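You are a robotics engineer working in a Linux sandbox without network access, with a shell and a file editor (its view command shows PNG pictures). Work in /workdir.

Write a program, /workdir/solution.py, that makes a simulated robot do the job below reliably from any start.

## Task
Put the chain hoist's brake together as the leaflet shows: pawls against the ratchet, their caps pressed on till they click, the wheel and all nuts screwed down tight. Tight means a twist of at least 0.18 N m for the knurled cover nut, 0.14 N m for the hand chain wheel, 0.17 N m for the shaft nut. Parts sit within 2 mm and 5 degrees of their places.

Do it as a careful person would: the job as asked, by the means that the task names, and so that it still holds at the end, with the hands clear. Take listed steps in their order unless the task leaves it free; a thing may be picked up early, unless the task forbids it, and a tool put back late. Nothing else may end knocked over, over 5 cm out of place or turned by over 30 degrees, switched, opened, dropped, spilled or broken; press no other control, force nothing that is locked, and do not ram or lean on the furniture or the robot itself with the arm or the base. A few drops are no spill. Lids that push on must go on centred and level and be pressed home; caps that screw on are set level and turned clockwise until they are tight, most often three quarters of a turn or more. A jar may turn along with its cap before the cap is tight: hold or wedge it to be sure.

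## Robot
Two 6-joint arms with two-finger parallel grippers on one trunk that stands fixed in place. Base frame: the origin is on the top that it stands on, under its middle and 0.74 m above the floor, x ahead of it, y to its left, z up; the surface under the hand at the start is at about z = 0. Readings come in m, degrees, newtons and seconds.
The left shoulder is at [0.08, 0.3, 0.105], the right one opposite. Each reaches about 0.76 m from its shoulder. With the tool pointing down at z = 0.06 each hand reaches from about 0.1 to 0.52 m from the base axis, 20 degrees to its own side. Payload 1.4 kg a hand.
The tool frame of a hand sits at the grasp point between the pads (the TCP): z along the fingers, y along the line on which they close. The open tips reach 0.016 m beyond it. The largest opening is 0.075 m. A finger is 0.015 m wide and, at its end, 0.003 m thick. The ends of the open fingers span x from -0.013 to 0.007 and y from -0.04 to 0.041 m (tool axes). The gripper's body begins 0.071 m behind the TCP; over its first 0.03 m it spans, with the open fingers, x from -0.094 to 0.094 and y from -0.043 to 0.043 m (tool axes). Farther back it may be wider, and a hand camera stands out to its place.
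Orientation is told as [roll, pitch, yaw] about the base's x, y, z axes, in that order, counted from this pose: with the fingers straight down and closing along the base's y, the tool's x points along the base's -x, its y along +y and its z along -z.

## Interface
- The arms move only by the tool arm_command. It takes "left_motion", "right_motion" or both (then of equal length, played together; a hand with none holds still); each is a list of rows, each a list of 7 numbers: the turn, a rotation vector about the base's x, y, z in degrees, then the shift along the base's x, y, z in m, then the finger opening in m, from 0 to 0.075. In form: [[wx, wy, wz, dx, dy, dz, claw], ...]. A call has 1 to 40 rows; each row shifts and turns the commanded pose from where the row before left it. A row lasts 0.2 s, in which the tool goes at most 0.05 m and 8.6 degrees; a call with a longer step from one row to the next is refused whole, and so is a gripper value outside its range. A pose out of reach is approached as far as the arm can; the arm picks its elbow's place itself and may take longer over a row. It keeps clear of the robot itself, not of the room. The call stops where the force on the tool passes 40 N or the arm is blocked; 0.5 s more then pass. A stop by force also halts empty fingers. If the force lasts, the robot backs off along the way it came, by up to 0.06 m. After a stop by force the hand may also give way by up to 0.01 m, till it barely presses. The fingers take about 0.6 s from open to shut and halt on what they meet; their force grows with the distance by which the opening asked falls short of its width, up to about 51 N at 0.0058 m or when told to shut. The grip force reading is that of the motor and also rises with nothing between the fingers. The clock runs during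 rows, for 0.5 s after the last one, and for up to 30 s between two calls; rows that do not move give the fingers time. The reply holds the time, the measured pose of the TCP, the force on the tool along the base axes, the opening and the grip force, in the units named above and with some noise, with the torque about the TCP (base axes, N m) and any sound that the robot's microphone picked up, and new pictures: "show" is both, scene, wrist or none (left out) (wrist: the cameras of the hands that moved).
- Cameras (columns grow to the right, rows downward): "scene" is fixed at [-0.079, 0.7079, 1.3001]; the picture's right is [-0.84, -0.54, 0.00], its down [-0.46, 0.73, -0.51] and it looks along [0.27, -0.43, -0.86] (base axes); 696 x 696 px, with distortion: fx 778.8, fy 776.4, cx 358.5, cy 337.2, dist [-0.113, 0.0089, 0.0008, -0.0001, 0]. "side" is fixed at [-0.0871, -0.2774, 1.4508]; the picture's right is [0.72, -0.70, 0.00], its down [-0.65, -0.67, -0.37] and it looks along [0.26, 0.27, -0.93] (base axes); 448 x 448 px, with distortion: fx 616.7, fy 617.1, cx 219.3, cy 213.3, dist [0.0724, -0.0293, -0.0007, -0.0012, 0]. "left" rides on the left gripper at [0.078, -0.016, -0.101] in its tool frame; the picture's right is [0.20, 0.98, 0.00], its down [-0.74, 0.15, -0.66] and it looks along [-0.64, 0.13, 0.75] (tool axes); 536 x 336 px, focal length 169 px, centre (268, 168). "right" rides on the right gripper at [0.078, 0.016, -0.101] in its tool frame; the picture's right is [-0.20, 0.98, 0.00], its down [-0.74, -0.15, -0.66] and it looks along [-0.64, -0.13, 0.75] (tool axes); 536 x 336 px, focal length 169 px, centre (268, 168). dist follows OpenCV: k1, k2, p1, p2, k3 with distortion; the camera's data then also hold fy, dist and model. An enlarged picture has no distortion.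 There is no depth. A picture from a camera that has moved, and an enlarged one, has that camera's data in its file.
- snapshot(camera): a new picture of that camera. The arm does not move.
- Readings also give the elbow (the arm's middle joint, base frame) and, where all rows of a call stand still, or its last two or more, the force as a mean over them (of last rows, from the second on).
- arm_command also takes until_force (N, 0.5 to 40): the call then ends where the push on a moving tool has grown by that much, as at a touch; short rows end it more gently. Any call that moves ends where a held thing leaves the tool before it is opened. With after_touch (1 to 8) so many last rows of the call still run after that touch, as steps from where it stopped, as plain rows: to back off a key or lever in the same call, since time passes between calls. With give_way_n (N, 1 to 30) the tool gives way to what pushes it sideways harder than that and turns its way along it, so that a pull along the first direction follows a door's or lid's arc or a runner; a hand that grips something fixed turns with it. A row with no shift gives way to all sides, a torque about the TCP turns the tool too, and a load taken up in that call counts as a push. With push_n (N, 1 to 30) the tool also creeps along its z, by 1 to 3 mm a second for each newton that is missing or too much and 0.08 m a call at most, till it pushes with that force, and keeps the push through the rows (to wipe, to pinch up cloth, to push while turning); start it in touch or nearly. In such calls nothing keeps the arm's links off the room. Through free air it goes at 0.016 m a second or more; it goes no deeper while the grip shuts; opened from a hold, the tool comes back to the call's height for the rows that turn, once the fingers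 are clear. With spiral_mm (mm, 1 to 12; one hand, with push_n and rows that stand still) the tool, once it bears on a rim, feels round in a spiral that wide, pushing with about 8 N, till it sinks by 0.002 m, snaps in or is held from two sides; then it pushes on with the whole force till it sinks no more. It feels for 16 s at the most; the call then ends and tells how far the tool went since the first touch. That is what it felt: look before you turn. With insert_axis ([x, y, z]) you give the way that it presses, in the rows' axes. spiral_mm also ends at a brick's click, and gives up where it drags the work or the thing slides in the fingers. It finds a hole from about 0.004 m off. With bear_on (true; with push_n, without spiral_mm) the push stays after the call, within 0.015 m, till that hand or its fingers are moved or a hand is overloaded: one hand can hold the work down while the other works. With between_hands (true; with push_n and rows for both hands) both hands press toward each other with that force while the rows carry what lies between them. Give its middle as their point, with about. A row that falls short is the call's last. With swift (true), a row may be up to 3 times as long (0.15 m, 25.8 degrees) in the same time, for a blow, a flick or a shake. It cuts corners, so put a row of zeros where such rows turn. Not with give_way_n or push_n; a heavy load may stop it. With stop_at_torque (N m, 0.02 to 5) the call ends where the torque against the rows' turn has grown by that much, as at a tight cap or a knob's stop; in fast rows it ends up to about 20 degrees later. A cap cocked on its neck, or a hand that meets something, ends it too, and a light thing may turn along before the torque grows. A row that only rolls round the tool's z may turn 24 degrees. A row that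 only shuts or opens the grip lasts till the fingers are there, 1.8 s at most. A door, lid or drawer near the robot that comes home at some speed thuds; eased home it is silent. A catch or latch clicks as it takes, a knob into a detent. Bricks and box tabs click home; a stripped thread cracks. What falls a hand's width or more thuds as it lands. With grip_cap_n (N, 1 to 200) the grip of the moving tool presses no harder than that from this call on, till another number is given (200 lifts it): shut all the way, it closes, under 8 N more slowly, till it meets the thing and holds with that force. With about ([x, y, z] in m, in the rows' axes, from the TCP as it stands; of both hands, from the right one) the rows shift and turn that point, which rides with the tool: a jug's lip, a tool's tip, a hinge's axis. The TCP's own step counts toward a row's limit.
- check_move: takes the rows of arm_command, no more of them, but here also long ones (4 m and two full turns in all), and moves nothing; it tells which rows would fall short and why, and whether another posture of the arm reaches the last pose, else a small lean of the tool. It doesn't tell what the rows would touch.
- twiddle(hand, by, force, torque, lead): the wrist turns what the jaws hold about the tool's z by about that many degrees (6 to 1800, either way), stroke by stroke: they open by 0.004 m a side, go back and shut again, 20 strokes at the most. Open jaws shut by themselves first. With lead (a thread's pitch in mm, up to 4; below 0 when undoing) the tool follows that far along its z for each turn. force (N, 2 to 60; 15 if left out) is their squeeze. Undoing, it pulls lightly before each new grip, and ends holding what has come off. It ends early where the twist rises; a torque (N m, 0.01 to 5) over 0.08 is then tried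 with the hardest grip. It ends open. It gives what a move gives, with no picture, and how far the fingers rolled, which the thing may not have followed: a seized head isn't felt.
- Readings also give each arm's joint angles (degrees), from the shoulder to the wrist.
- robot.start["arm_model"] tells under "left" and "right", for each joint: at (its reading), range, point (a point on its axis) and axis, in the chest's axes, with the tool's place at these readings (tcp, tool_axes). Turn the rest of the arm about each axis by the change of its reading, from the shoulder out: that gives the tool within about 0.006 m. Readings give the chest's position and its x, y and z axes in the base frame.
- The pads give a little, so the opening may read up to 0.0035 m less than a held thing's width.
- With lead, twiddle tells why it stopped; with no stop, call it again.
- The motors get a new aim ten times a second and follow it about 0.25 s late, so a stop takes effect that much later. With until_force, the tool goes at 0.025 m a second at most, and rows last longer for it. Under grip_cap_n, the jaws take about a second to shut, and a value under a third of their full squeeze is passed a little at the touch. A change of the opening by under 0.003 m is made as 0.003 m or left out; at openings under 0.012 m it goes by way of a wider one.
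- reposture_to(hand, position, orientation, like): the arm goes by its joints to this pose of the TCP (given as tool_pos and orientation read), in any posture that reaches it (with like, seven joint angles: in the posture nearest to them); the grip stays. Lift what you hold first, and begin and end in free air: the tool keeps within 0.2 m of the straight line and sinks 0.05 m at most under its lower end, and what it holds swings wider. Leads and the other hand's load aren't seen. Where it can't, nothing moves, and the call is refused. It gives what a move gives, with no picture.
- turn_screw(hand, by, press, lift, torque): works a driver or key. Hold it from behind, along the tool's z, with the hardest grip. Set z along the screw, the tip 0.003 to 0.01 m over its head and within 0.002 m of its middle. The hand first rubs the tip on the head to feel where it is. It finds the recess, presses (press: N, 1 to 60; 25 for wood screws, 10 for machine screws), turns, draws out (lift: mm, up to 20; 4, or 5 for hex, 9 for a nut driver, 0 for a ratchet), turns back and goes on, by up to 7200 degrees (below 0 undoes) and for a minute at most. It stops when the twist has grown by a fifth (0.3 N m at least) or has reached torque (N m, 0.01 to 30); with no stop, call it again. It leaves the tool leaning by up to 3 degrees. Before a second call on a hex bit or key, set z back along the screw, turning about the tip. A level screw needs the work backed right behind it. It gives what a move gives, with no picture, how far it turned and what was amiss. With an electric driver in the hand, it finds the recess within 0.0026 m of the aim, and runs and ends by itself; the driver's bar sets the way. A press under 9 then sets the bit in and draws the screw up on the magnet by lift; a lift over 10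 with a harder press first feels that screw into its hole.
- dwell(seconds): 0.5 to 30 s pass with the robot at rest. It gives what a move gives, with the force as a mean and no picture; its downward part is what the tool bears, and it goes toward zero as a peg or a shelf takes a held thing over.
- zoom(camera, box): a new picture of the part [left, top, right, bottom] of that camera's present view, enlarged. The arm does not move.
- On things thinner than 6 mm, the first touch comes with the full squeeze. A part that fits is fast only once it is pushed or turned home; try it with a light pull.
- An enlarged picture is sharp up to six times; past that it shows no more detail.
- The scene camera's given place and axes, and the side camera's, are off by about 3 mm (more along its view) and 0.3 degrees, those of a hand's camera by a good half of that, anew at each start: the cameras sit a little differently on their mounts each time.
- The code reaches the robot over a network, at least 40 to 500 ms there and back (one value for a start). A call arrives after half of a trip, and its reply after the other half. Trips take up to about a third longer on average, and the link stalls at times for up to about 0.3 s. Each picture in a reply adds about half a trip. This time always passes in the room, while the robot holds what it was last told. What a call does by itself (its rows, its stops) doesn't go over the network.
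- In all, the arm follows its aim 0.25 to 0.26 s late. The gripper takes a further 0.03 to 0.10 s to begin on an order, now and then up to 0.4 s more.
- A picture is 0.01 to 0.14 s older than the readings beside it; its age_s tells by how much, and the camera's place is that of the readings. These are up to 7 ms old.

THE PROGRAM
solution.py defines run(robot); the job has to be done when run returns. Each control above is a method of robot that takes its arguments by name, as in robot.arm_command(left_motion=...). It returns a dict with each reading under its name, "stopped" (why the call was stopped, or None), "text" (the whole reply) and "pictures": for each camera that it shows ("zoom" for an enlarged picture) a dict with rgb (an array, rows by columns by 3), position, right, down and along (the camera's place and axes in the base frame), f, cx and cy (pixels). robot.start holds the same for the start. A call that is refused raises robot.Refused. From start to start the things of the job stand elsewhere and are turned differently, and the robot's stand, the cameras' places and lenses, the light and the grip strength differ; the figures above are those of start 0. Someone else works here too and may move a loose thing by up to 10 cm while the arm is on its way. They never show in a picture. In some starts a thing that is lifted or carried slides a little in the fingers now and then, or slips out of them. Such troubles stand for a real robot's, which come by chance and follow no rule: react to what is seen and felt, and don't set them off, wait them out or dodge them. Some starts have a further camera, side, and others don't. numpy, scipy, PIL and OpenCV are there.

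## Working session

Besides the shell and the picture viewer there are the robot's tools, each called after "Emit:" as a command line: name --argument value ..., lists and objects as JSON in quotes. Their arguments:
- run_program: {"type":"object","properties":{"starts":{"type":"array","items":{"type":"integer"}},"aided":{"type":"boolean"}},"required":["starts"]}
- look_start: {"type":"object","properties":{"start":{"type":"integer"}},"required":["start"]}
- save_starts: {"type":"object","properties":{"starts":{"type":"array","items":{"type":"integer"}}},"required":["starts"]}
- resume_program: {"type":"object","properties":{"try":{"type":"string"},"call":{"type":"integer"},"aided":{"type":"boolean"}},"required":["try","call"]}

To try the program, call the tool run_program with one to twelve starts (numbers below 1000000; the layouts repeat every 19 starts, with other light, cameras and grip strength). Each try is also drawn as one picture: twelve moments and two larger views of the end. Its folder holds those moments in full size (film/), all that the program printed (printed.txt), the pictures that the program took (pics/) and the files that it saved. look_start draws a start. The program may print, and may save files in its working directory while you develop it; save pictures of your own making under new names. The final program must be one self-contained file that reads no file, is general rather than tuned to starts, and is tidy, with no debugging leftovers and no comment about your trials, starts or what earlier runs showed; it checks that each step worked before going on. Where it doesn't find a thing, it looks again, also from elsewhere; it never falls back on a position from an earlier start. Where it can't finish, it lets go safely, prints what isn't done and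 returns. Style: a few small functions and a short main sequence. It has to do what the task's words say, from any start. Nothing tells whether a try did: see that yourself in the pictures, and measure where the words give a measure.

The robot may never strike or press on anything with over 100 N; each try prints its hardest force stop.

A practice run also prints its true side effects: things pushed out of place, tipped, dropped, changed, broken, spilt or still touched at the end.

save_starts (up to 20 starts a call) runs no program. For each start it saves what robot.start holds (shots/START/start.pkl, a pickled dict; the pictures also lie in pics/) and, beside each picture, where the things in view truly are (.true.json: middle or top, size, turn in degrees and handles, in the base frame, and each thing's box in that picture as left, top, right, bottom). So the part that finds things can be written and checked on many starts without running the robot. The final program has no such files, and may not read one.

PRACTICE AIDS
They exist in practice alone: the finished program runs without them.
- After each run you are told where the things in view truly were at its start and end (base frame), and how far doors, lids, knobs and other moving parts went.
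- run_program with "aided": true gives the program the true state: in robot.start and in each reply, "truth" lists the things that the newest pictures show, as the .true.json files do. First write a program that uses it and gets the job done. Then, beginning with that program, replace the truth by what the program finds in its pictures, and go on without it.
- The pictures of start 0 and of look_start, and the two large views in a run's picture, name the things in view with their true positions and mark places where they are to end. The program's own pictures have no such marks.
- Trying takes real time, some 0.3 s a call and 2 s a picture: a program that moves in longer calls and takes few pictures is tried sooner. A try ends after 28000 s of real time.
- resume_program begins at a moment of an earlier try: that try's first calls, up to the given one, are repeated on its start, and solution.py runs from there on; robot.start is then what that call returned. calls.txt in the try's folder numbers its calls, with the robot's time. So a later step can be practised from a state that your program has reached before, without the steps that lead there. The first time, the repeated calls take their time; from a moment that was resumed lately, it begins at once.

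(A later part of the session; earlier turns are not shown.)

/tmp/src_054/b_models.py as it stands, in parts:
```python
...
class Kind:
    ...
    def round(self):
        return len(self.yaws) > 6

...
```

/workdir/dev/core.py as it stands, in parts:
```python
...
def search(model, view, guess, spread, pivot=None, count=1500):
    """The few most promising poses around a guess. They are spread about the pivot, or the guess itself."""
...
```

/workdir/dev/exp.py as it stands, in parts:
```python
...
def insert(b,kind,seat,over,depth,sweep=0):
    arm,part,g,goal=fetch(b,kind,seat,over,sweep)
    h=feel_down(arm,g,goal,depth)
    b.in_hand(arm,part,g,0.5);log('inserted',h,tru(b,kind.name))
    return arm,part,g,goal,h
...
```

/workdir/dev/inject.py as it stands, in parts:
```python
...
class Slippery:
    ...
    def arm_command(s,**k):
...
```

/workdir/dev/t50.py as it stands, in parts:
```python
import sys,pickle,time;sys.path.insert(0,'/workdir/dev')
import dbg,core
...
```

View /tmp/a.png

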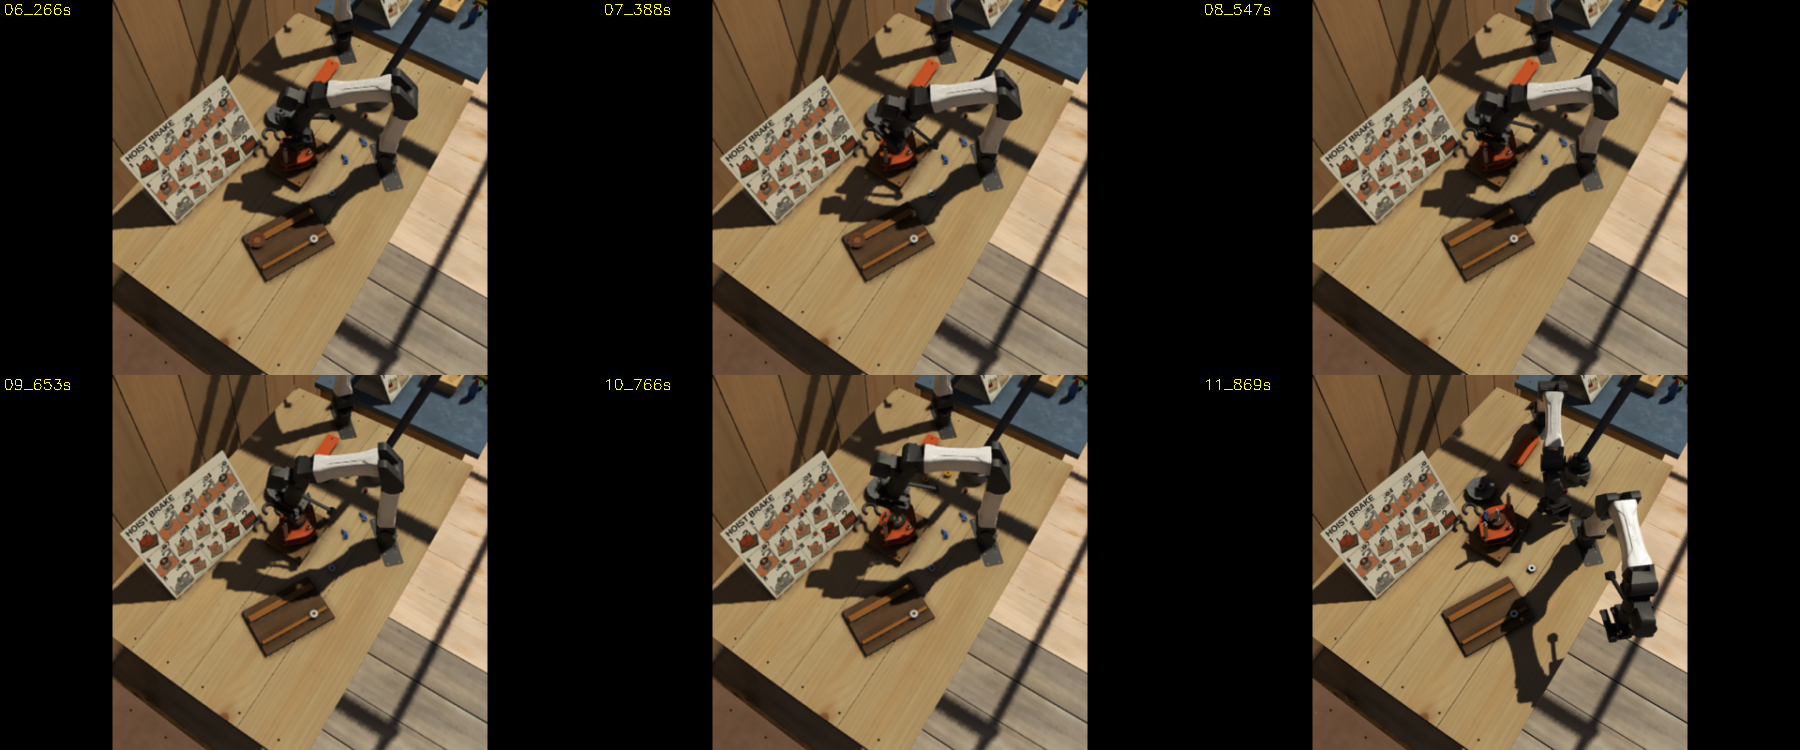

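```bash
cd /workdir; cat > solution.py <<'E'
import sys; sys.path.insert(0,'/workdir/dev')
import dbg, core, numpy as np
from core import *
def run(robot):
    print(robot.start['text'])
    w=robot.start['right_width']
    for d in [(0,0,1),(1,0,0),(-1,0,0),(0,1,0),(0,-1,0),(1,0,1),(0,-1,1),(1,-1,1),(1,-1,0),(0,0,-0.1)]:
        r=robot.check_move(right_motion=[[0,0,0,*(np.array(d)*0.01),0.03]]*4)
        print(d,r['text'][:400].replace('\n',' | '))
    r=robot.arm_command(right_motion=[[0,0,0,0,0,0.013,w]]*3)
    print(r['text'])
E
```

```text
(no output)
```

Emit:
resume_program --try "054_start493" --call 668

```text
start 493: the program ran to its end; ended at 852 s after 11 calls; force stops 0; side effects: none; picture: runs/055_start493/film.png
truly, at the start (base frame, m): brake hub middle [0.522, 0.569, 0.03], turned -162.0 degrees; friction disc middle [0.553, 0.485, 0.023], turned -162.0 degrees; friction disc middle [0.471, 0.458, 0.023], turned -162.0 degrees; bronze bush middle [0.446, 0.544, 0.024], turned -162.0 degrees; ratchet ring middle [0.387, 0.43, 0.024], turned -162.0 degrees; check washer middle [0.375, 0.521, 0.023], turned -162.0 degrees; pawl middle [0.2, 0.244, 0.004], turned -126.0 degrees; pawl middle [0.114, 0.187, 0.004], turned -113.0 degrees; wheel guard middle [0.18, -0.148, 0.009], turned -132.0 degrees; pawl cap middle [0.07, 0.074, 0.006], turned 98.0 degrees; knurled cover nut middle [0.207, -0.008, 0.007], turned 129.0 degrees; pawl cap middle [0.002, -0.08, 0.006], turned -55.0 degrees; knurled cover nut middle [0.116, -0.017, 0.007], turned -155.0 degrees; hand chain wheel middle [0.384, 0.008, 0.02], turned -65.0 degrees; shaft nut middle [0.277, 0.368, 0.006], turned -90.0 degrees; brake parts rest middle [0.455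, 0.5, 0.011], turned -162.0 degrees
truly, at the end (base frame, m): brake hub middle [0.361, 0.205, 0.094], turned 154.0 degrees; friction disc middle [0.361, 0.205, 0.102], turned 120.0 degrees; friction disc middle [0.36, 0.205, 0.093], turned 133.0 degrees; bronze bush middle [0.361, 0.205, 0.097], turned 139.0 degrees; ratchet ring middle [0.361, 0.205, 0.097], turned 168.0 degrees; check washer middle [0.375, 0.521, 0.023], turned -162.0 degrees; pawl middle [0.393, 0.183, 0.097], turned 45.0 degrees; pawl middle [0.114, 0.187, 0.004], turned -113.0 degrees; wheel guard middle [0.18, -0.148, 0.009], turned -132.0 degrees; pawl cap middle [0.07, 0.074, 0.006], turned 98.0 degrees; knurled cover nut middle [0.207, -0.008, 0.007], turned 129.0 degrees; pawl cap middle [0.002, -0.08, 0.006], turned -55.0 degrees; knurled cover nut middle [0.116, -0.017, 0.007], turned -155.0 degrees; hand chain wheel middle [0.384, 0.008, 0.02], turned -65.0 degrees; shaft nut middle [0.277, 0.368, 0.006], turned -90.0 degrees; brake parts rest middle [0.455, 0.5, 0.011], turned -162.0 degrees
50.8
left_tool_pos: [0.0892, 0.6629, 0.1511]
left_orientation: [0.3, -15.4, 82.2]
left_contact_force: [1.1, 1.5, -0.4]
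left_mean force: [0.2, 0.82, -0.7]
left_torque: [0.02, -0.03, 0.01]
left_width: 0.075
left_finger_force: 0.1
left_joint angles: [-85.3, 16.1, 0.0, 79.5, 69.1, 89.5, -2.9]
left_elbow: [0.068, 0.3929, 0.3591]
right_tool_pos: [0.1121, 0.2088, 0.0385]
right_orientation: [31.0, -8.6, 18.7]
right_contact_force: [3.5, 3.7, 2.4]
right_mean force: [3.46, 3.88, 3.26]
right_torque: [0.04, -0.13, -0.01]
right_width: 0.0238
right_finger_force: 0.1
right_joint angles: [77.0, 33.9, 0.0, 87.0, 28.3, 80.7, 58.5]
right_elbow: [0.0981, -0.1371, 0.324]
right joints allow a turn about the tool's z of: [60.0, -40.0]
chest position: [0.0003, 0.0, 0.105]
chest axes: [[1.0, 0.0, 0.0], [0.0, 1.0, 0.0], [0.0, 0.0, 1.0]]
(0, 0, 1) right hand would fall short: row 1, 2, 3, 4 (row 1: the arm would meet the robot's body; short by 0.008 m and 0.0 degrees; another posture of the arm reaches the last pose)
(1, 0, 0) every row is in reach
(-1, 0, 0) right hand would fall short: row 1, 2, 3, 4 (row 1: the arm would meet the robot's body; short by 0.01 m and 0.0 degrees; no clear posture reaches the last pose from here)
(0, 1, 0) right hand would fall short: row 1, 2, 3, 4 (row 1: the arm would meet the robot's body; short by 0.009 m and 0.0 degrees; no clear posture reaches the last pose from here)
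(0, -1, 0) every row is in reach
(1, 0, 1) every row is in reach
(0, -1, 1) every row is in reach
(1, -1, 1) every row is in reach
(1, -1, 0) every row is in reach
(0, 0, -0.1) every row is in reach
time_s: 852.4
left_tool_pos: [0.0892, 0.6629, 0.1512]
left_orientation: [0.3, -15.4, 82.2]
left_contact_force: [0.9, 0.4, 0.4]
left_torque: [0.01, -0.02, 0.03]
left_width: 0.075
left_finger_force: 0.1
left_joint angles: [-85.3, 16.1, 0.0, 79.5, 69.1, 89.5, -2.9]
left_elbow: [0.068, 0.3929, 0.3591]
right_tool_pos: [0.1109, 0.2061, 0.039]
right_orientation: [30.4, -8.1, 18.9]
right_contact_force: [3.0, 1.8, 0.3]
right_torque: [0.04, -0.12, -0.01]
right_width: 0.0238
right_finger_force: 0.2
right_joint angles: [77.0, 33.8, 0.0, 86.8, 29.4, 80.5, 58.5]
right_elbow: [0.0981, -0.1371, 0.324]
right hand out of reach, approached as far as the arm can: row 1 (row 1: the arm would meet the robot's body; short by 0.01 m and 0.0 degrees)
right joints allow a turn about the tool's z of: [60.0, 0.0]
chest position: [0.0003, 0.0, 0.105]
chest axes: [[1.0, 0.0, 0.0], [0.0, 1.0, 0.0], [0.0, 0.0, 1.0]]
```

```bash
cd /workdir; sed -n 143,240p runs/050_start391/dev.txt | grep -v " gauge " | cut -c1-150; grep -h -o "row [0-9]*: [a-z' ]*\|blocked ([^)]*)" runs/0[45]*/moves.txt | sed 's/row [0-9]*: //' | sort | uniq -c
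```

```text
201 251.2 FETCH ratchet ring left 1.7 tilt 25 sweep 0
203 255.4 sight left 0.68 [ 0.2  -0.28  0.57 -1.82  7.45  2.09] [407.4  289.24  23.09]
211 264.0 sight left 0.68 [ 0.15 -0.17  0.53 -1.51 -0.42  0.59] [407.25 290.7   21.59]
217 271.7 grip left w 56.6 None
219 272.9 held left 0.69 [ 0.27 -0.29  0.43 -0.31 -0.19 -0.26] [407.43 291.05  47.13]
221 277.4 held left 0.73 [ -0.11   0.07 -14.32  -0.17  -0.17   0.12] [361.87  55.1  167.84]
228 283.2 exact left 0.71 [ 0.04  0.01  0.02  0.03  0.03 -0.05] [361.29  51.31 119.53]
231 285.4 exact left 0.7 [ 0.04  0.01  0.01  0.03  0.03 -0.05] [360.72  51.31 120.06]
231 285.4 aligned [-0.07  0.26  0.26 -0.46  0.05 65.81] left w 56.6 None
232 287.0 creep [ 0.05  1.26 54.93] [3.2, -2.4, 1.3]
233 288.2 creep [-1.   -0.47 44.53] [3.5, -2.5, 0.9]
234 289.5 creep [-0.56 -0.38 34.83] [3.6, -1.3, 1.1]
235 290.7 creep [ 0.22 -0.46 26.46] [4.0, -2.7, 1.3]
236 292.2 creep [ 0.03 -0.34 16.71] [-1.4, 0.4, -2.5]
237 293.0 creep [ 0.2   0.06 14.28] [0.8, -1.0, 1.8]
238 293.8 creep [ 0.1  -0.01 11.27] [1.0, -0.8, 1.0]
239 294.6 creep [1.45 0.52 7.69] [-3.6, 3.6, -3.4]
240 295.6 creep [1.28 0.29 4.69] [2.0, -1.3, 4.6]
241 296.6 creep [1.46 0.66 3.21] [1.0, -0.9, 8.0]
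242 297.4 creep [1.34 0.37 2.72] [0.8, 0.5, 8.8]
243 314.2 spiral [ 2.43 -0.03  0.63  2.11  0.27  0.39] left w 56.6 None
244 315.2 relaxed [ 2.57 -0.07  0.56  2.12  0.42  1.11] left w 56.6 stopped in row 2 (left hand): the force on the tool changed by as much
248 318.3 exact left 0.67 [ 0.01  0.    0.01  0.01  0.01 -0.01] [361.02  50.86 119.89]
249 318.3 sight left 0.68 [-0.59  3.39 14.58  0.91 -0.03  2.53] [360.64  50.05  96.53]
249 318.3 SEAT 0.68 [-0.61  3.39 15.23  0.91 -0.02  2.53]
252 332.4 exact right 0.67 [ 0.01 -0.    0.   -0.    0.02  0.03] [360.35  48.45 120.12]
253 332.4 sight right 0.68 [ 0.64  3.57 14.78  1.87 -0.2   2.6 ] [360.79  49.06  96.6 ]
253 332.4 SEAT 0.68 [ 0.16  3.65 30.01  1.86  0.3   2.6 ]
253 332.4 TROUBLE the ratchet ring does not sit right ratchet ring
260 348.9 exact left 0.68 [ 0.    0.   -0.    0.01  0.01 -0.  ] [361.28  50.87 120.81]
261 348.9 sight left 0.69 [ 1.91  3.31 30.17  0.89 -0.31  2.72] [360.83  50.    96.72]
261 348.9 SEAT 0.69 [ 1.02  3.82 60.21  0.92  0.17  2.72]
262 348.9 REGRIP ratchet ring left 1.7 tilt 25
264 351.1 exact left 0.7 [ 0.    0.    0.   -0.    0.01 -0.01] [359.85  50.04 119.27]
272 357.8 exact left 0.66 [ 0.01  0.    0.   -0.    0.   -0.01] [361.21  51.53 120.23]
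280 366.5 grip left w 55.9 None
281 366.5 held left 0.67 [ 2.62  2.77 -4.91  0.26  0.38 -0.51] [360.46  50.39  96.21]
282 368.0 creep [-0.34 -0.46  1.04] [-0.8, 0.6, 5.0]
283 368.8 creep [-0.31 -0.45  0.85] [1.0, -1.8, 8.4]
287 371.9 exact left 0.68 [ 0.    0.    0.    0.    0.01 -0.  ] [360.89  50.98 119.58]
288 371.9 sight left 0.69 [ 2.68  1.27 10.05  0.06 -0.86  2.03] [360.32  50.24  96.03]
288 371.9 SEAT 0.69 [ 2.67  1.28 10.63  0.06 -0.86  2.03]
291 386.5 exact right 0.64 [ 0.01 -0.01  0.01 -0.01  0.01  0.06] [362.43  50.   121.16]
292 386.5 sight right 0.66 [ 3.37  1.07 -0.2  -0.01 -1.01  3.39] [360.32  50.06  97.39]
292 386.5 SEAT 0.66 [ 3.26  1.38 10.46  0.18 -1.    3.39]
292 386.5 TROUBLE the ratchet ring does not sit right ratchet ring
299 404.8 exact left 0.66 [ 0.    0.   -0.   -0.    0.01  0.01] [361.62  51.14 120.86]
300 404.8 sight left 0.69 [ 2.99  0.96  0.37  0.7  -1.59  3.17] [360.65  49.21  97.17]
300 404.8 SEAT 0.69 [ 2.89  1.23 10.86  0.98 -1.44  3.17]
301 404.8 REGRIP ratchet ring left 2.0 tilt 25
303 411.1 exact left 0.68 [ 0.01 -0.    0.01 -0.02  0.03  0.01] [361.59  51.93 119.25]
307 414.3 exact left 0.64 [ 0.   -0.    0.   -0.01  0.01 -0.  ] [360.07  49.99 120.59]
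317 425.0 grip left w 55.7 None
318 425.0 held left 0.66 [ 3.07  1.04 -0.17  0.1   0.22 -1.28] [360.69  50.96  95.89]
319 426.5 creep [-0.55  0.18  0.9 ] [-3.2, 3.8, 0.6]
323 429.6 exact left 0.69 [ 0.01 -0.    0.01 -0.01  0.02 -0.  ] [360.32  50.42 119.72]
324 429.6 sight left 0.68 [ 2.52  0.84 -0.03 -0.1   0.02  1.68] [360.74  51.    95.68]
324 429.6 SEAT 0.68 [  2.63   0.42 -19.02  -0.09   0.05   1.68]
324 429.6 DONE ratchet ring
325 429.6 FETCH friction disc left 2.5 tilt 25 sweep 0
327 435.0 sight left 0.87 [ 0.13 -0.14  0.49 -2.96  5.35  0.34] [392.56 378.17  21.34]
331 438.4 sight left 0.88 [ 0.06 -0.12  0.19 -0.09 -0.63 -0.13] [392.02 378.36  20.87]
335 443.7 grip left w 49.2 None
337 444.9 held left 0.8 [-1.    0.33  0.86 -1.9   2.26  0.26] [394.   381.29  47.69]
339 450.1 held left 0.91 [ 0.2   0.21  0.75 -0.43  0.39 -0.36] [362.58  55.44 164.79]
342 452.5 exact left 0.72 [ 0.02  0.   -0.    0.03  0.03 -0.05] [360.92  51.4  119.97]
342 452.5 aligned [-0.52 -0.46 -0.46  0.44  0.38 59.26] left w 49.2 None
343 454.1 creep [ 0.96  0.35 50.29] [2.9, -2.0, 2.3]
344 455.3 creep [ 0.68  0.53 40.08] [2.7, -1.0, 1.8]
345 456.6 creep [ 1.25  0.17 30.76] [3.5, -2.5, 2.3]
346 457.9 creep [ 0.35  0.91 21.17] [2.4, -1.7, 1.8]
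347 459.1 creep [ 0.78  0.23 10.95] [2.6, -1.8, 1.5]
348 459.9 creep [0.1  1.02 8.66] [2.6, -3.1, 2.8]
349 460.7 creep [ 0.96 -0.05  4.44] [2.0, -1.9, 2.1]
350 461.9 creep [-0.5   1.58  2.61] [1.7, -1.9, 3.7]
351 463.0 creep [-0.82  1.95  2.15] [0.5, -1.4, 5.8]
352 480.2 spiral [ 2.86  2.29 -0.09 -1.03  2.57  1.63] left w 49.2 None
353 481.0 relaxed [ 3.34  2.66 -0.07 -2.11  3.97  3.02] left w 49.2 stopped in row 1 (left hand): the force on the tool changed by as much
357 484.1 exact left 0.68 [ 0.01  0.    0.   -0.    0.   -0.01] [360.27  50.52 119.53]
358 484.1 sight left 0.82 [-1.45 -0.37  0.27  0.31  0.    0.91] [360.51  50.89 100.91]
358 484.1 SEAT 0.82 [-1.45 -0.37  0.27  0.31  0.    0.91]
358 484.1 DONE friction disc
360 496.8 RELAY pawl right 5.1 [211.19  19.99]
      4 blocked (forearm on something outside)
      6 joint 
      2 the arm can't take that pose from this posture
      8 the arm would meet the robot's body
```

```bash
cd /workdir; cat > /tmp/seats.py <<'E'
import glob,re,numpy as np,collections
D=collections.defaultdict(list)
for f in sorted(glob.glob('/workdir/runs/0[45]*/dev.txt')):
    L=open(f).read().splitlines();cur=None;last=None;nd=0
    for i,l in enumerate(L):
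        m=re.search(r'(FETCH|REGRIP) (.*?) (left|right)',l)
        if m: cur=m[2]+(str(nd) if 'disc' in m[2] else '')
        if 'DONE friction' in l: nd+=1
        if ' creep ' in l: last=float(re.search(r'\[(.*?)\]',l)[1].split()[2])
        if ' SEAT ' in l and cur and ('disc' in cur or 'ratchet' in cur or 'bush' in cur or 'hub' in cur):
            v=[float(x) for x in re.search(r'\[(.*?)\]',l)[1].split()]
            D[cur].append((f.split('/')[3],int(l.split()[0]),float(l.split()[3]),last,v[3],v[4],v[5]))
for k,v in D.items():
    a=np.array([x[2:] for x in v],float);print(k,len(v),'creep z pct',np.percentile(a[:,1],[0,10,50,90,100]).round(1),'seat z pct',np.percentile(a[:,4],[0,10,50,90,100]).round(1))
    for x in v:
        if x[-1]>1.0 or x[3]>1.0: print('     ',x)
E
python3 /tmp/seats.py; sed -n 60,120p src/b_models.py
```

```text
brake hub 42 creep z pct [-0.8 -0.1  2.9 57.7 58. ] seat z pct [-0.6 -0.3 -0.   0.1  0.5]
      ('040_start0', 73, 0.77, 57.63, 0.02, 0.25, 0.19)
      ('040_start8', 180, 0.78, 57.99, -0.04, -0.11, -0.17)
      ('041_start12', 173, 0.8, 12.63, 0.23, 0.15, 0.12)
      ('041_start15', 110, 0.79, 13.78, 0.19, 0.02, -0.05)
      ('041_start4', 101, 0.83, 57.78, -0.09, 0.16, 0.1)
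      ('043_start141', 160, 0.8, 7.81, 0.12, -0.22, -0.03)
      ('043_start143', 88, 0.76, 6.46, 0.41, -0.14, 0.05)
      ('043_start145', 93, 0.8, 8.3, 0.01, 0.3, 0.13)
      ('043_start147', 102, 0.85, 16.36, -0.4, -0.32, 0.47)
      ('043_start151', 248, 0.76, 3.52, -0.07, 0.45, -0.06)
      ('044_start192', 63, 0.79, 57.97, -0.1, -0.11, -0.1)
      ('044_start197', 141, 0.83, 1.47, -0.03, 0.16, 0.02)
      ('044_start199', 93, 0.78, 11.18, 0.12, 0.1, -0.02)
      ('044_start201', 94, 0.82, 6.02, 0.37, -0.08, -0.09)
      ('044_start204', 79, 0.82, 48.7, -0.13, -0.03, -0.29)
      ('050_start382', 115, 0.8, 2.31, 0.11, 0.19, 0.15)
      ('050_start384', 94, 0.83, 3.75, -0.04, -0.25, -0.08)
      ('050_start385', 81, 0.8, 57.7, 0.19, 0.16, 0.13)
      ('050_start391', 106, 0.83, 57.98, 0.09, 0.1, 0.08)
      ('050_start392', 91, 0.83, 4.35, 0.26, -0.07, 0.01)
      ('050_start395', 111, 0.82, 56.83, -0.08, 0.04, 0.03)
      ('050_start396', 104, 0.8, 49.34, 0.02, 0.02, 0.06)
      ('050_start398', 102, 0.79, 42.04, 0.23, 0.06, -0.05)
friction disc0 41 creep z pct [-0.6  0.2  1.   2.4 15.5] seat z pct [-0.9 -0.1  0.4  0.6  0.7]
      ('040_start13', 126, 0.78, 15.46, 0.95, -0.73, -0.08)
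      ('040_start3', 180, 0.73, 1.03, -0.6, -0.18, -0.03)
      ('041_start10', 154, 0.84, 1.22, 0.06, 0.33, 0.08)
      ('041_start12', 261, 0.78, 1.65, -0.31, 0.13, 0.41)
      ('041_start14', 172, 0.84, 1.02, 0.2, 0.08, 0.53)
      ('041_start15', 166, 0.8, 1.22, -0.36, -0.04, 0.37)
      ('043_start143', 130, 0.83, 2.37, -0.02, 0.29, 0.56)
      ('043_start145', 142, 0.79, 5.35, 0.4, -0.12, 0.44)
      ('043_start148', 171, 0.8, 1.33, -0.65, -0.31, 0.46)
      ('043_start149', 137, 0.81, 1.16, 0.23, 0.01, 0.49)
      ('043_start150', 169, 0.73, 7.96, 0.37, -0.03, 0.59)
      ('043_start151', 290, 0.81, 1.23, -0.31, 0.32, 0.47)
      ('044_start191', 129, 0.8, 2.03, -0.09, 0.37, 0.38)
      ('044_start192', 105, 0.82, 1.42, -0.46, -0.11, 0.66)
      ('044_start195', 149, 0.8, 2.99, -0.15, 0.28, 0.58)
      ('044_start203', 158, 0.82, 1.39, -0.53, 0.27, -0.12)
      ('050_start381', 197, 0.83, 1.16, -0.18, -0.01, 0.42)
      ('050_start385', 127, 0.8, 1.24, -0.26, 0.2, 0.44)
      ('050_start390', 141, 0.79, 1.01, 0.11, 0.41, 0.53)
      ('050_start395', 158, 0.8, 1.23, -0.1, 0.26, 0.58)
bronze bush 41 creep z pct [-1.  -0.8 -0.3  0.6  9.4] seat z pct [-1.2 -0.6  0.   0.6  1. ]
      ('043_start141', 247, 0.62, 1.49, -0.1, -0.2, 0.31)
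      ('044_start192', 146, 0.62, -0.45, -0.1, 0.06, 1.05)
      ('044_start199', 186, 0.65, 2.36, 0.22, 0.36, 0.11)
      ('050_start382', 203, 0.64, 8.1, 0.01, 0.15, 0.47)
      ('050_start385', 173, 0.7, 9.42, 0.36, 0.26, -0.24)
ratchet ring 64 creep z pct [-0.9 -0.4  0.5  2.7 14.2] seat z pct [-5.   0.4  0.8  2.9  4.2]
      ('040_start8', 362, 0.67, 10.35, 0.08, -0.31, 0.7)
      ('041_start14', 265, 0.35, 3.11, -0.03, 0.19, 2.37)
      ('041_start14', 268, 0.35, 3.11, -1.03, 1.44, 2.33)
      ('041_start14', 276, 0.64, 3.11, -0.59, 0.68, 3.85)
      ('041_start14', 297, 0.63, 2.21, -0.59, -0.08, 2.65)
      ('041_start14', 300, 0.65, 2.21, -1.06, 0.82, 2.68)
      ('041_start14', 308, 0.67, 2.21, -1.01, 0.12, 2.95)
      ('041_start14', 329, 0.62, 1.22, 0.32, -0.6, 2.25)
      ('041_start14', 332, 0.61, 1.22, 0.23, -1.45, 2.11)
      ('041_start14', 340, 0.63, 1.22, 0.05, -0.29, 2.51)
      ('041_start14', 359, 0.62, -0.05, -0.64, -0.34, 1.35)
      ('043_start141', 288, 0.62, 14.17, 0.64, 0.15, 0.43)
      ('043_start145', 229, 0.66, 5.48, -1.22, -0.19, 0.15)
      ('043_start147', 311, 0.46, 1.37, -0.38, 0.11, 4.25)
      ('043_start147', 314, 0.65, 1.37, -0.56, 0.85, 3.21)
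      ('043_start147', 322, 0.64, 1.37, -0.56, 0.06, 3.43)
      ('043_start147', 343, 0.68, 1.33, -0.46, 0.17, 2.39)
      ('043_start147', 346, 0.67, 1.33, -0.82, 0.73, 2.56)
      ('043_start147', 354, 0.66, 1.33, -0.75, 0.11, 2.52)
      ('043_start147', 373, 0.67, 0.21, -0.34, 0.2, 1.49)
      ('043_start148', 260, 0.65, 1.93, 0.09, 0.04, 0.58)
      ('050_start391', 249, 0.68, 2.72, 0.91, -0.02, 2.53)
      ('050_start391', 253, 0.68, 2.72, 1.86, 0.3, 2.6)
      ('050_start391', 261, 0.69, 2.72, 0.92, 0.17, 2.72)
      ('050_start391', 288, 0.69, 0.85, 0.06, -0.86, 2.03)
      ('050_start391', 292, 0.66, 0.85, 0.18, -1.0, 3.39)
      ('050_start391', 300, 0.69, 0.85, 0.98, -1.44, 3.17)
      ('050_start391', 324, 0.68, 0.9, -0.09, 0.05, 1.68)
      ('050_start392', 215, 0.7, 2.2, 0.48, 0.32, 0.86)
      ('050_start395', 241, 0.69, 0.53, 0.41, 0.07, 1.4)
friction disc1 57 creep z pct [-0.9 -0.3  1.3  3.1  7.4] seat z pct [-1.1 -0.1  0.4  3.1  4. ]
      ('040_start13', 285, 0.78, 1.14, 0.3, -0.18, 0.35)
      ('040_start8', 432, 0.86, 1.26, 0.02, -0.32, 0.38)
      ('041_start14', 442, 0.85, 1.22, -0.03, 0.26, 1.38)
      ('043_start141', 330, 0.83, 1.66, 0.39, -0.19, 0.44)
      ('043_start143', 252, 0.82, 1.51, -0.06, 0.14, 0.82)
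      ('043_start145', 275, 0.87, 1.21, -0.2, -0.19, 0.02)
      ('043_start147', 418, 0.4, 4.3, 0.25, 0.69, 3.42)
      ('043_start147', 422, 0.29, 4.3, 0.08, -0.25, 1.7)
      ('043_start147', 430, 0.8, 4.3, -1.84, 4.09, 1.81)
      ('043_start148', 303, 0.76, 7.44, -0.2, -0.62, -0.08)
      ('043_start149', 258, 0.83, 3.59, -0.49, -0.41, 0.35)
      ('043_start150', 303, 0.75, 1.18, 0.14, 0.21, 0.32)
      ('043_start151', 423, 0.44, 1.33, -0.81, -0.57, 3.81)
      ('043_start151', 426, 0.25, 1.33, -0.37, -0.16, 2.3)
      ('043_start151', 434, 0.81, 1.33, -3.76, -1.16, 3.09)
      ('043_start151', 455, 0.48, 1.63, -0.83, -0.14, 3.66)
      ('043_start151', 458, 0.29, 1.63, -0.18, -0.44, 3.09)
      ('043_start151', 466, 0.47, 1.63, -1.66, -0.43, 2.77)
      ('043_start151', 487, 0.4, 1.91, -0.78, 0.61, 4.0)
      ('043_start151', 490, 0.22, 1.91, 0.15, 0.07, -1.06)
      ('043_start151', 498, 0.45, 1.91, -3.29, 0.21, 3.61)
      ('043_start151', 507, 0.83, 1.91, -4.16, 1.75, 2.09)
      ('043_start151', 550, 0.28, 3.14, 0.53, -0.61, 1.94)
      ('043_start151', 553, 0.3, 3.14, 0.14, -0.14, -0.87)
      ('043_start151', 561, 0.83, 3.14, 2.9, -2.69, 2.37)
      ('044_start195', 277, 0.84, 1.11, 0.18, 0.3, 0.5)
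      ('044_start197', 307, 0.87, 2.18, -0.11, -0.05, 0.35)
      ('044_start203', 295, 0.85, 1.27, -0.09, 0.1, 0.14)
      ('049_start322', 250, 0.88, 1.87, -0.06, 0.36, 0.24)
      ('050_start381', 315, 0.83, 1.75, 0.07, -0.29, 0.05)
      ('050_start382', 287, 0.85, 1.74, -0.15, -0.22, 0.36)
      ('050_start384', 249, 0.89, 1.35, -0.16, -0.08, 0.13)
      ('050_start389', 276, 0.85, 1.52, 0.12, 0.03, 0.36)
      ('050_start390', 268, 0.86, 1.96, -0.01, 0.14, 0.25)
      ('050_start391', 358, 0.82, 2.15, 0.31, 0.0, 0.91)
      ('050_start397', 249, 0.83, 1.24, -0.03, 0.11, 0.43)
            beside = norm(points[:, :2] - self.middle, axis=1) - self.radius
        else:
            beside = (points @ self.planes[:-2, :3].T + self.planes[:-2, 3]).max(1)
        above = points[:, 2] - self.top
        return np.hypot(beside.clip(0), above.clip(0)) + np.maximum(beside, above).clip(None, 0)

    def placed(self, pose):
        """This solid after a shift and a turn about the vertical."""
        corners = apply(pose, np.insert(self.corners, 2, 0, 1))[:, :2]
        return Prism(corners, self.bottom + pose[2, 3], self.top + pose[2, 3], self.rims, self.tint)


class Wire:
    """A line of edges that is always in view."""
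    opaque = False

    def __init__(self, corners, counts, tint=None):
        corners, self.tint = np.array(corners, float), tint
        sides = np.diff(corners, axis=0)
        self.points = np.vstack([np.linspace(a, b, 2 * n + 1)[1::2] for a, b, n in zip(corners, corners[1:], counts)])
        self.along = np.repeat(sides / norm(sides, axis=1)[:, None], counts, 0)
        self.face = 0.9 * self.points[::5] + 0.1 * self.points.mean(0)

    def edges(self, eye):
        return self.points, self.along


def finger_outlines(width):
    corners = [(6.3, 18.5, -40), (5.7, 7.57, -12.3), (5.7, 2.8, 14.55), (5.7, -0.1, 14.55), (-6.2, -0.1, 14.25),
               (-31.1, 0.4, -15)]
    return [Wire([(x, s * (width / 2 + y), z) for x, y, z in corners], [14, 20, 8, 8, 20]) for s in (1, -1)]


def rod(radius, bottom, top, x=0, y=0, **options):
    return Prism(circle(radius, x, y), bottom, top, **options)


def bore(radius, bottom, top, x=0):
    return Prism(circle(radius, x)[::-1], bottom, top)


def ring(radius, height, hole, tint):
    return [rod(radius, 0, height, tint=tint, inset=(1 - hole / radius) / 2), bore(hole, 0, height)]


# Tints are the logarithms of red over green and of blue over green, less those of the table. Sun or shade add to them.
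STEEL, PAPER, BLUE, RED = (-.11, .25), (-.1, .2), (-.4, .62), (.95, .15)
ORANGE, BRASS, BROWN = (.6, -.4), (.25, -.78), (.34, .02)
LIGHTS = np.array([(0, 0), (-.1, .23)], np.float32)
PLATE = 85
STUD, POST = 47, 70


def hoist_model():
    model = [Prism(hull(circle(64, corners=48), circle(16, 0, POST, 24), circle(16, 0, -POST, 24)), -5, 0, tint=ORANGE),
             rod(7, 0, 30, rims=["bottom"]), rod(6.5, 30, 59, rims=["top"]), rod(5, 59, 71.5)]
    for s in (1, -1):
        model += [rod(7, 0, 76, y=s * POST), rod(4, 76, 86.6, y=s * POST), rod(2.5, 0, 13.3, s * 44.56, s * 24.97),
                  rod(7, 0, 8, s * STUD), rod(4, 8, 16.7, s * STUD), rod(3, 16.7, 23, s * STUD)]
    return [solid.placed(shift(z=PLATE)) for solid in model]
```

```bash
cd /workdir; ls; wc -l src/*.py; cat src/d_arm.py
```

```text
dev
mont.py
pics
runs
shots
solution.py
src
start0
tr.py
  129 src/a_geom.py
  269 src/b_models.py
  265 src/c_vision.py
  202 src/d_arm.py
  319 src/e_plan.py
   87 src/e_seek.py
  179 src/f_bench.py
  142 src/g_survey.py
  323 src/h_skills.py
  144 src/i_main.py
 2059 total
# ---------------------------------------------------------------- one arm

OPEN = 75
BACKLASH = np.array([.16, .07, .07, .06, .08, .04])
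TIP = np.array([7, 0, 16])
PAD = np.vstack([np.linspace((7, 0, -4), TIP), np.linspace(TIP, (-5, 0, 16)), np.linspace((-5, 0, 16), (-22, 0, -4))])
FINGER = np.array([(6, 15, 3), (-6, 15, 3), (6, -12, 7.6), (-29, -12, 5),
                   (7, -62, 27), (-72, -62, 20), (7, -82, 27), (-72, -82, 20)])


def hand_solids(width):
    """Corners of the two fingers and of their rail, in the tool's frame."""
    fingers = [[(x, s * (width / 2 + y), z) for x, z, thickness in FINGER for y in (0, thickness)] for s in (1, -1)]
    rail = list(itertools.product((-96, 10), (-46, 46), (-63, -100)))
    return [np.array(corners, float) for corners in (*fingers, rail)]


class Arm:
    """Takes and gives true poses. The errors of joints, foot, camera mount and sag are learnt from pictures."""

    def __init__(self, robot, side):
        self.robot, self.side = robot, side
        self.outward = 1 if side == "left" else -1
        self.foot = shift(60, 300 * self.outward)
        self.errors = np.r_[np.zeros(6), 0, -0.8, 0, 0, 0, -1.5, np.zeros(6), 0.25, 0.3, 0]
        self.doubt = np.diag(np.square([1, .7, .7, 4, 3, 4, .4, .4, .1, 15, 10, 3,
                                        .2, .2, .2, 1.5, 1.5, 1.5, .4, .4, .3]))
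        self.motors, self.lag, self.heard, self.caution = None, np.zeros(6), "", 0
        self.note(robot.start)
        self.command, self.opening = self.reading, OPEN
        self.picture = robot.start["pictures"][side]
        self.mount, self.table = inv(self.reading) @ camera_pose(self.picture), View(self.picture).table

    @property
    def neighbour(self):
        """The room that the other arm takes up when it is parked."""
        return Prism(rectangle(50, 200, 62, -485 * self.outward), 0, 420)

    def note(self, reply):
        rotation = Rotation.from_euler("xyz", reply[self.side + "_orientation"], degrees=True).as_rotvec(degrees=True)
        self.reading = twist([*rotation, *1000 * np.array(reply[self.side + "_tool_pos"])]) @ DOWN
        self.take_up(solve(inv(self.foot) @ self.reading))
        self.width = 1000 * reply[self.side + "_width"]
        self.squeeze, self.reply = reply[self.side + "_finger_force"], reply
        self.heard += "".join(line for line in reply["text"].splitlines() if "heard" in line)

    def take_up(self, motors):
        """Keeps track of how the links trail their motors within the backlash."""
        if self.motors is not None:
            self.lag = np.clip(self.lag - (motors - self.motors), -BACKLASH, BACKLASH)
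        self.motors = motors

    @staticmethod
    def slack(joints, errors):
        """By how much the joints stand off their readings."""
        upper, fore, hand = np.radians(np.moveaxis(np.cumsum(joints[..., 1:4], -1), -1, 0))
        at_wrist = np.sin(hand)
        at_elbow = np.sin(fore) + 0.3 * at_wrist
        loads = np.stack([at_elbow + 1.2 * np.sin(upper), at_elbow, at_wrist], -1)
        return errors[:6] + np.insert(loads * errors[18:], [0, 3, 3], 0, -1)

    def frames(self, motors, errors=None):
        errors = self.errors if errors is None else errors
        foot = self.foot @ twist(errors[6:12])
        return [foot @ frame for frame in chain(motors + self.slack(motors, errors))]

    def motors_for(self, tool):
        joints = solve(inv(self.foot @ twist(self.errors[6:12])) @ tool)
        return joints - self.slack(joints - self.slack(joints, self.errors), self.errors)

    @property
    def tool(self):
        return self.frames(self.motors + self.lag)[-1]

    def camera(self, errors=None):
        errors = self.errors if errors is None else errors
        return self.frames(self.motors + self.lag, errors)[-1] @ twist(errors[12:18]) @ self.mount

    def learn(self, view, found, known, spread):
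        """Corrects the errors from the sighting of a thing whose pose is known to within the spread."""
        seen, errors = inv(view.pose) @ found.pose, self.errors
        self.doubt[9:12, 9:12] += 0.3 ** 2 * np.eye(3)
        noise = inv(found.certainty + 1e-4 * np.eye(6)) + np.diag(np.square(spread))
        for _ in range(3):
            trials = errors + np.vstack([np.zeros(len(errors)), 0.01 * np.eye(len(errors))])
            misses = np.array([untwist(inv(self.camera(trial) @ seen) @ known) for trial in trials])
            slopes = (misses[1:] - misses[0]).T / 0.01
            gain = self.doubt @ slopes.T @ inv(slopes @ self.doubt @ slopes.T + noise)
            errors = self.errors - gain @ (misses[0] + slopes @ (self.errors - errors))
        self.errors, self.doubt = errors, self.doubt - gain @ slopes @ self.doubt

    def find_fingers(self):
        """Corrects the camera's mount from where it sees the fingertips."""
        view = self.look(apply(self.tool, np.array([0, 0, 3.0])), 38)
        view.screens = []
        found = best_fit(finger_outlines(self.width), view, self.tool, [.15, .15, .15, 2, 2, 2])
        if found.score > 0.5:
            self.mount = inv(found.pose) @ self.tool @ self.mount
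            self.doubt[15:18, 15:18] = 0.3 ** 2 * np.eye(3)
        return found.score > 0.5

    def screens(self):
        return [ConvexHull(apply(self.tool, corners)).equations - [0, 0, 0, 1.5] for corners in hand_solids(self.width)]

    def bulk(self):
        """Rough screens for the whole arm."""
        joints = [frame[:3, 3] for frame in (*self.frames(self.motors)[:4], self.tool @ shift(-44, 0, -90))]
        cube = np.array(list(itertools.product((-36, 36), repeat=3)))
        links = [ConvexHull(np.vstack([a + cube, b + cube])).equations for a, b in zip(joints, joints[1:])]
        return links + self.screens()

    def look(self, point, radius):
        """An enlarged picture of what lies around a point."""
        whole = View(self.picture, self.camera(), self.screens(), self.table)
        return enlarge(self.robot, self.side, whole, point, radius)

    def aim(self):
        """The true pose that the present command stands for."""
        return self.frames(solve(inv(self.foot) @ self.command))[-1]

    def can_reach(self, poses, margin=1):
        return leeway(self.motors_for(poses)) > margin

    def is_allowed(self, pose):
        step = difference(self.command, self.foot @ chain(self.motors_for(pose))[-1]) / 6
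        reply = self.robot.check_move(**{self.side + "_motion": [[*step[:3], *step[3:] / 1000, 0.03]] * 6})
        return "no clear posture" not in reply["text"]

    def run(self, path, pace=35, swing=7.5, opening=None, **options):
        """Moves along a path of joint readings, by at most pace mm and swing degrees a row."""
        path = np.vstack([solve(inv(self.foot) @ self.command), path])
        tools = chain(path)[-1]
        steps = difference(tools[:-1], tools[1:])
        time = np.cumsum([0, *np.maximum(norm(steps[:, :3], axis=1) / swing, norm(steps[:, 3:], axis=1) / pace)])
        ticks = np.linspace(0, time[-1], int(time[-1]) + 2)
        tools = self.foot @ chain(np.column_stack([np.interp(ticks, time, joint) for joint in path.T]))[-1]
        self.command = tools[-1]
        if np.ptp(path, axis=0).max() > 10:
            self.take_up(path[int(0.85 * (len(path) - 1))])
        free = self.play(difference(tools[:-1], tools[1:]), opening, **options)
        if norm(difference(self.command, self.reading)[3:]) > 18 + 0.05 * norm(steps[:, 3:], axis=1).sum():
            self.command, self.caution = self.reading, min(12, self.caution + 6)
            raise Trouble(f"the {self.side} arm is kept from its way")
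        return free

    def play(self, steps, opening=None, **options):
        """Sends rows of turns and shifts, and tells whether they ran to their end."""
        self.opening = self.opening if opening is None else float(np.clip(opening, 0, OPEN))
        rows = [[*step[:3], *step[3:] / 1000, self.opening / 1000] for step in steps]
        for first in range(0, len(rows), 40):
            self.note(self.robot.arm_command(**{self.side + "_motion": rows[first:first + 40]}, **options))
            if self.reply["stopped"]:
                self.command = self.reading
                return False
        return True

    def follow(self, poses, **options):
        motors = self.motors_for(poses)
        if leeway(motors).min() < -1.5:
            raise Trouble(f"the {self.side} arm cannot reach there")
        return self.run(motors, **options)

    def move(self, pose, **options):
        """Moves the tool along a straight line."""
        start = self.aim()
        step = difference(start, pose)
        return self.follow(np.array([moved(start, step * t) for t in np.linspace(0, 1, 9)[1:]]), **options)

    def highest(self, pose, rise):
        """The pose raised by as much of the rise as the arm can manage."""
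        poses = shift(z=np.linspace(0, rise, 21)) @ pose
        return poses[max(0, np.argmin([*self.can_reach(poses), False]) - 1)]

    def jaws(self, opening, **options):
        self.play(np.zeros((1, 6)), opening, **options)

    def bear_down(self, force, seconds=0.6, **options):
        return self.play(np.zeros((round(seconds / 0.2), 6)), push_n=force, insert_axis=[0, 0, -1], **options)

    def relax(self):
        """Ends a push, which has bent the wrist away from its command. A stop brings the two together again."""
        self.play(np.tile([0, 0, 0, 0, 0, 1.0], (6, 1)), until_force=0.5)
        self.command = self.reading

    def trim(self, gain):
        """Makes later moves take up the error that is left against the present aim."""
        self.command = moved(self.command, gain * difference(self.aim(), self.tool))

    def settle(self, pose, within=0.8):
        """Comes down to a pose in free air, each time by the same way, so that friction and backlash repeat."""
        for run_up in (1, 1.6, 2.2, 2.8):
            motors, above = self.motors_for(np.array([pose, self.highest(pose, 8)]))
            self.run(above + run_up * np.sign(above - motors) * [.5, .5, 0, 0, .7, .7], pace=12)
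            self.run(motors, pace=4)
            error = norm(difference(pose, self.tool)[3:])
            self.trim(0.7 if error > 1.5 else 0.5)
            if error < within:
                return
        if error > 6:
            raise Trouble(f"the {self.side} arm does not get to where it is sent")
```

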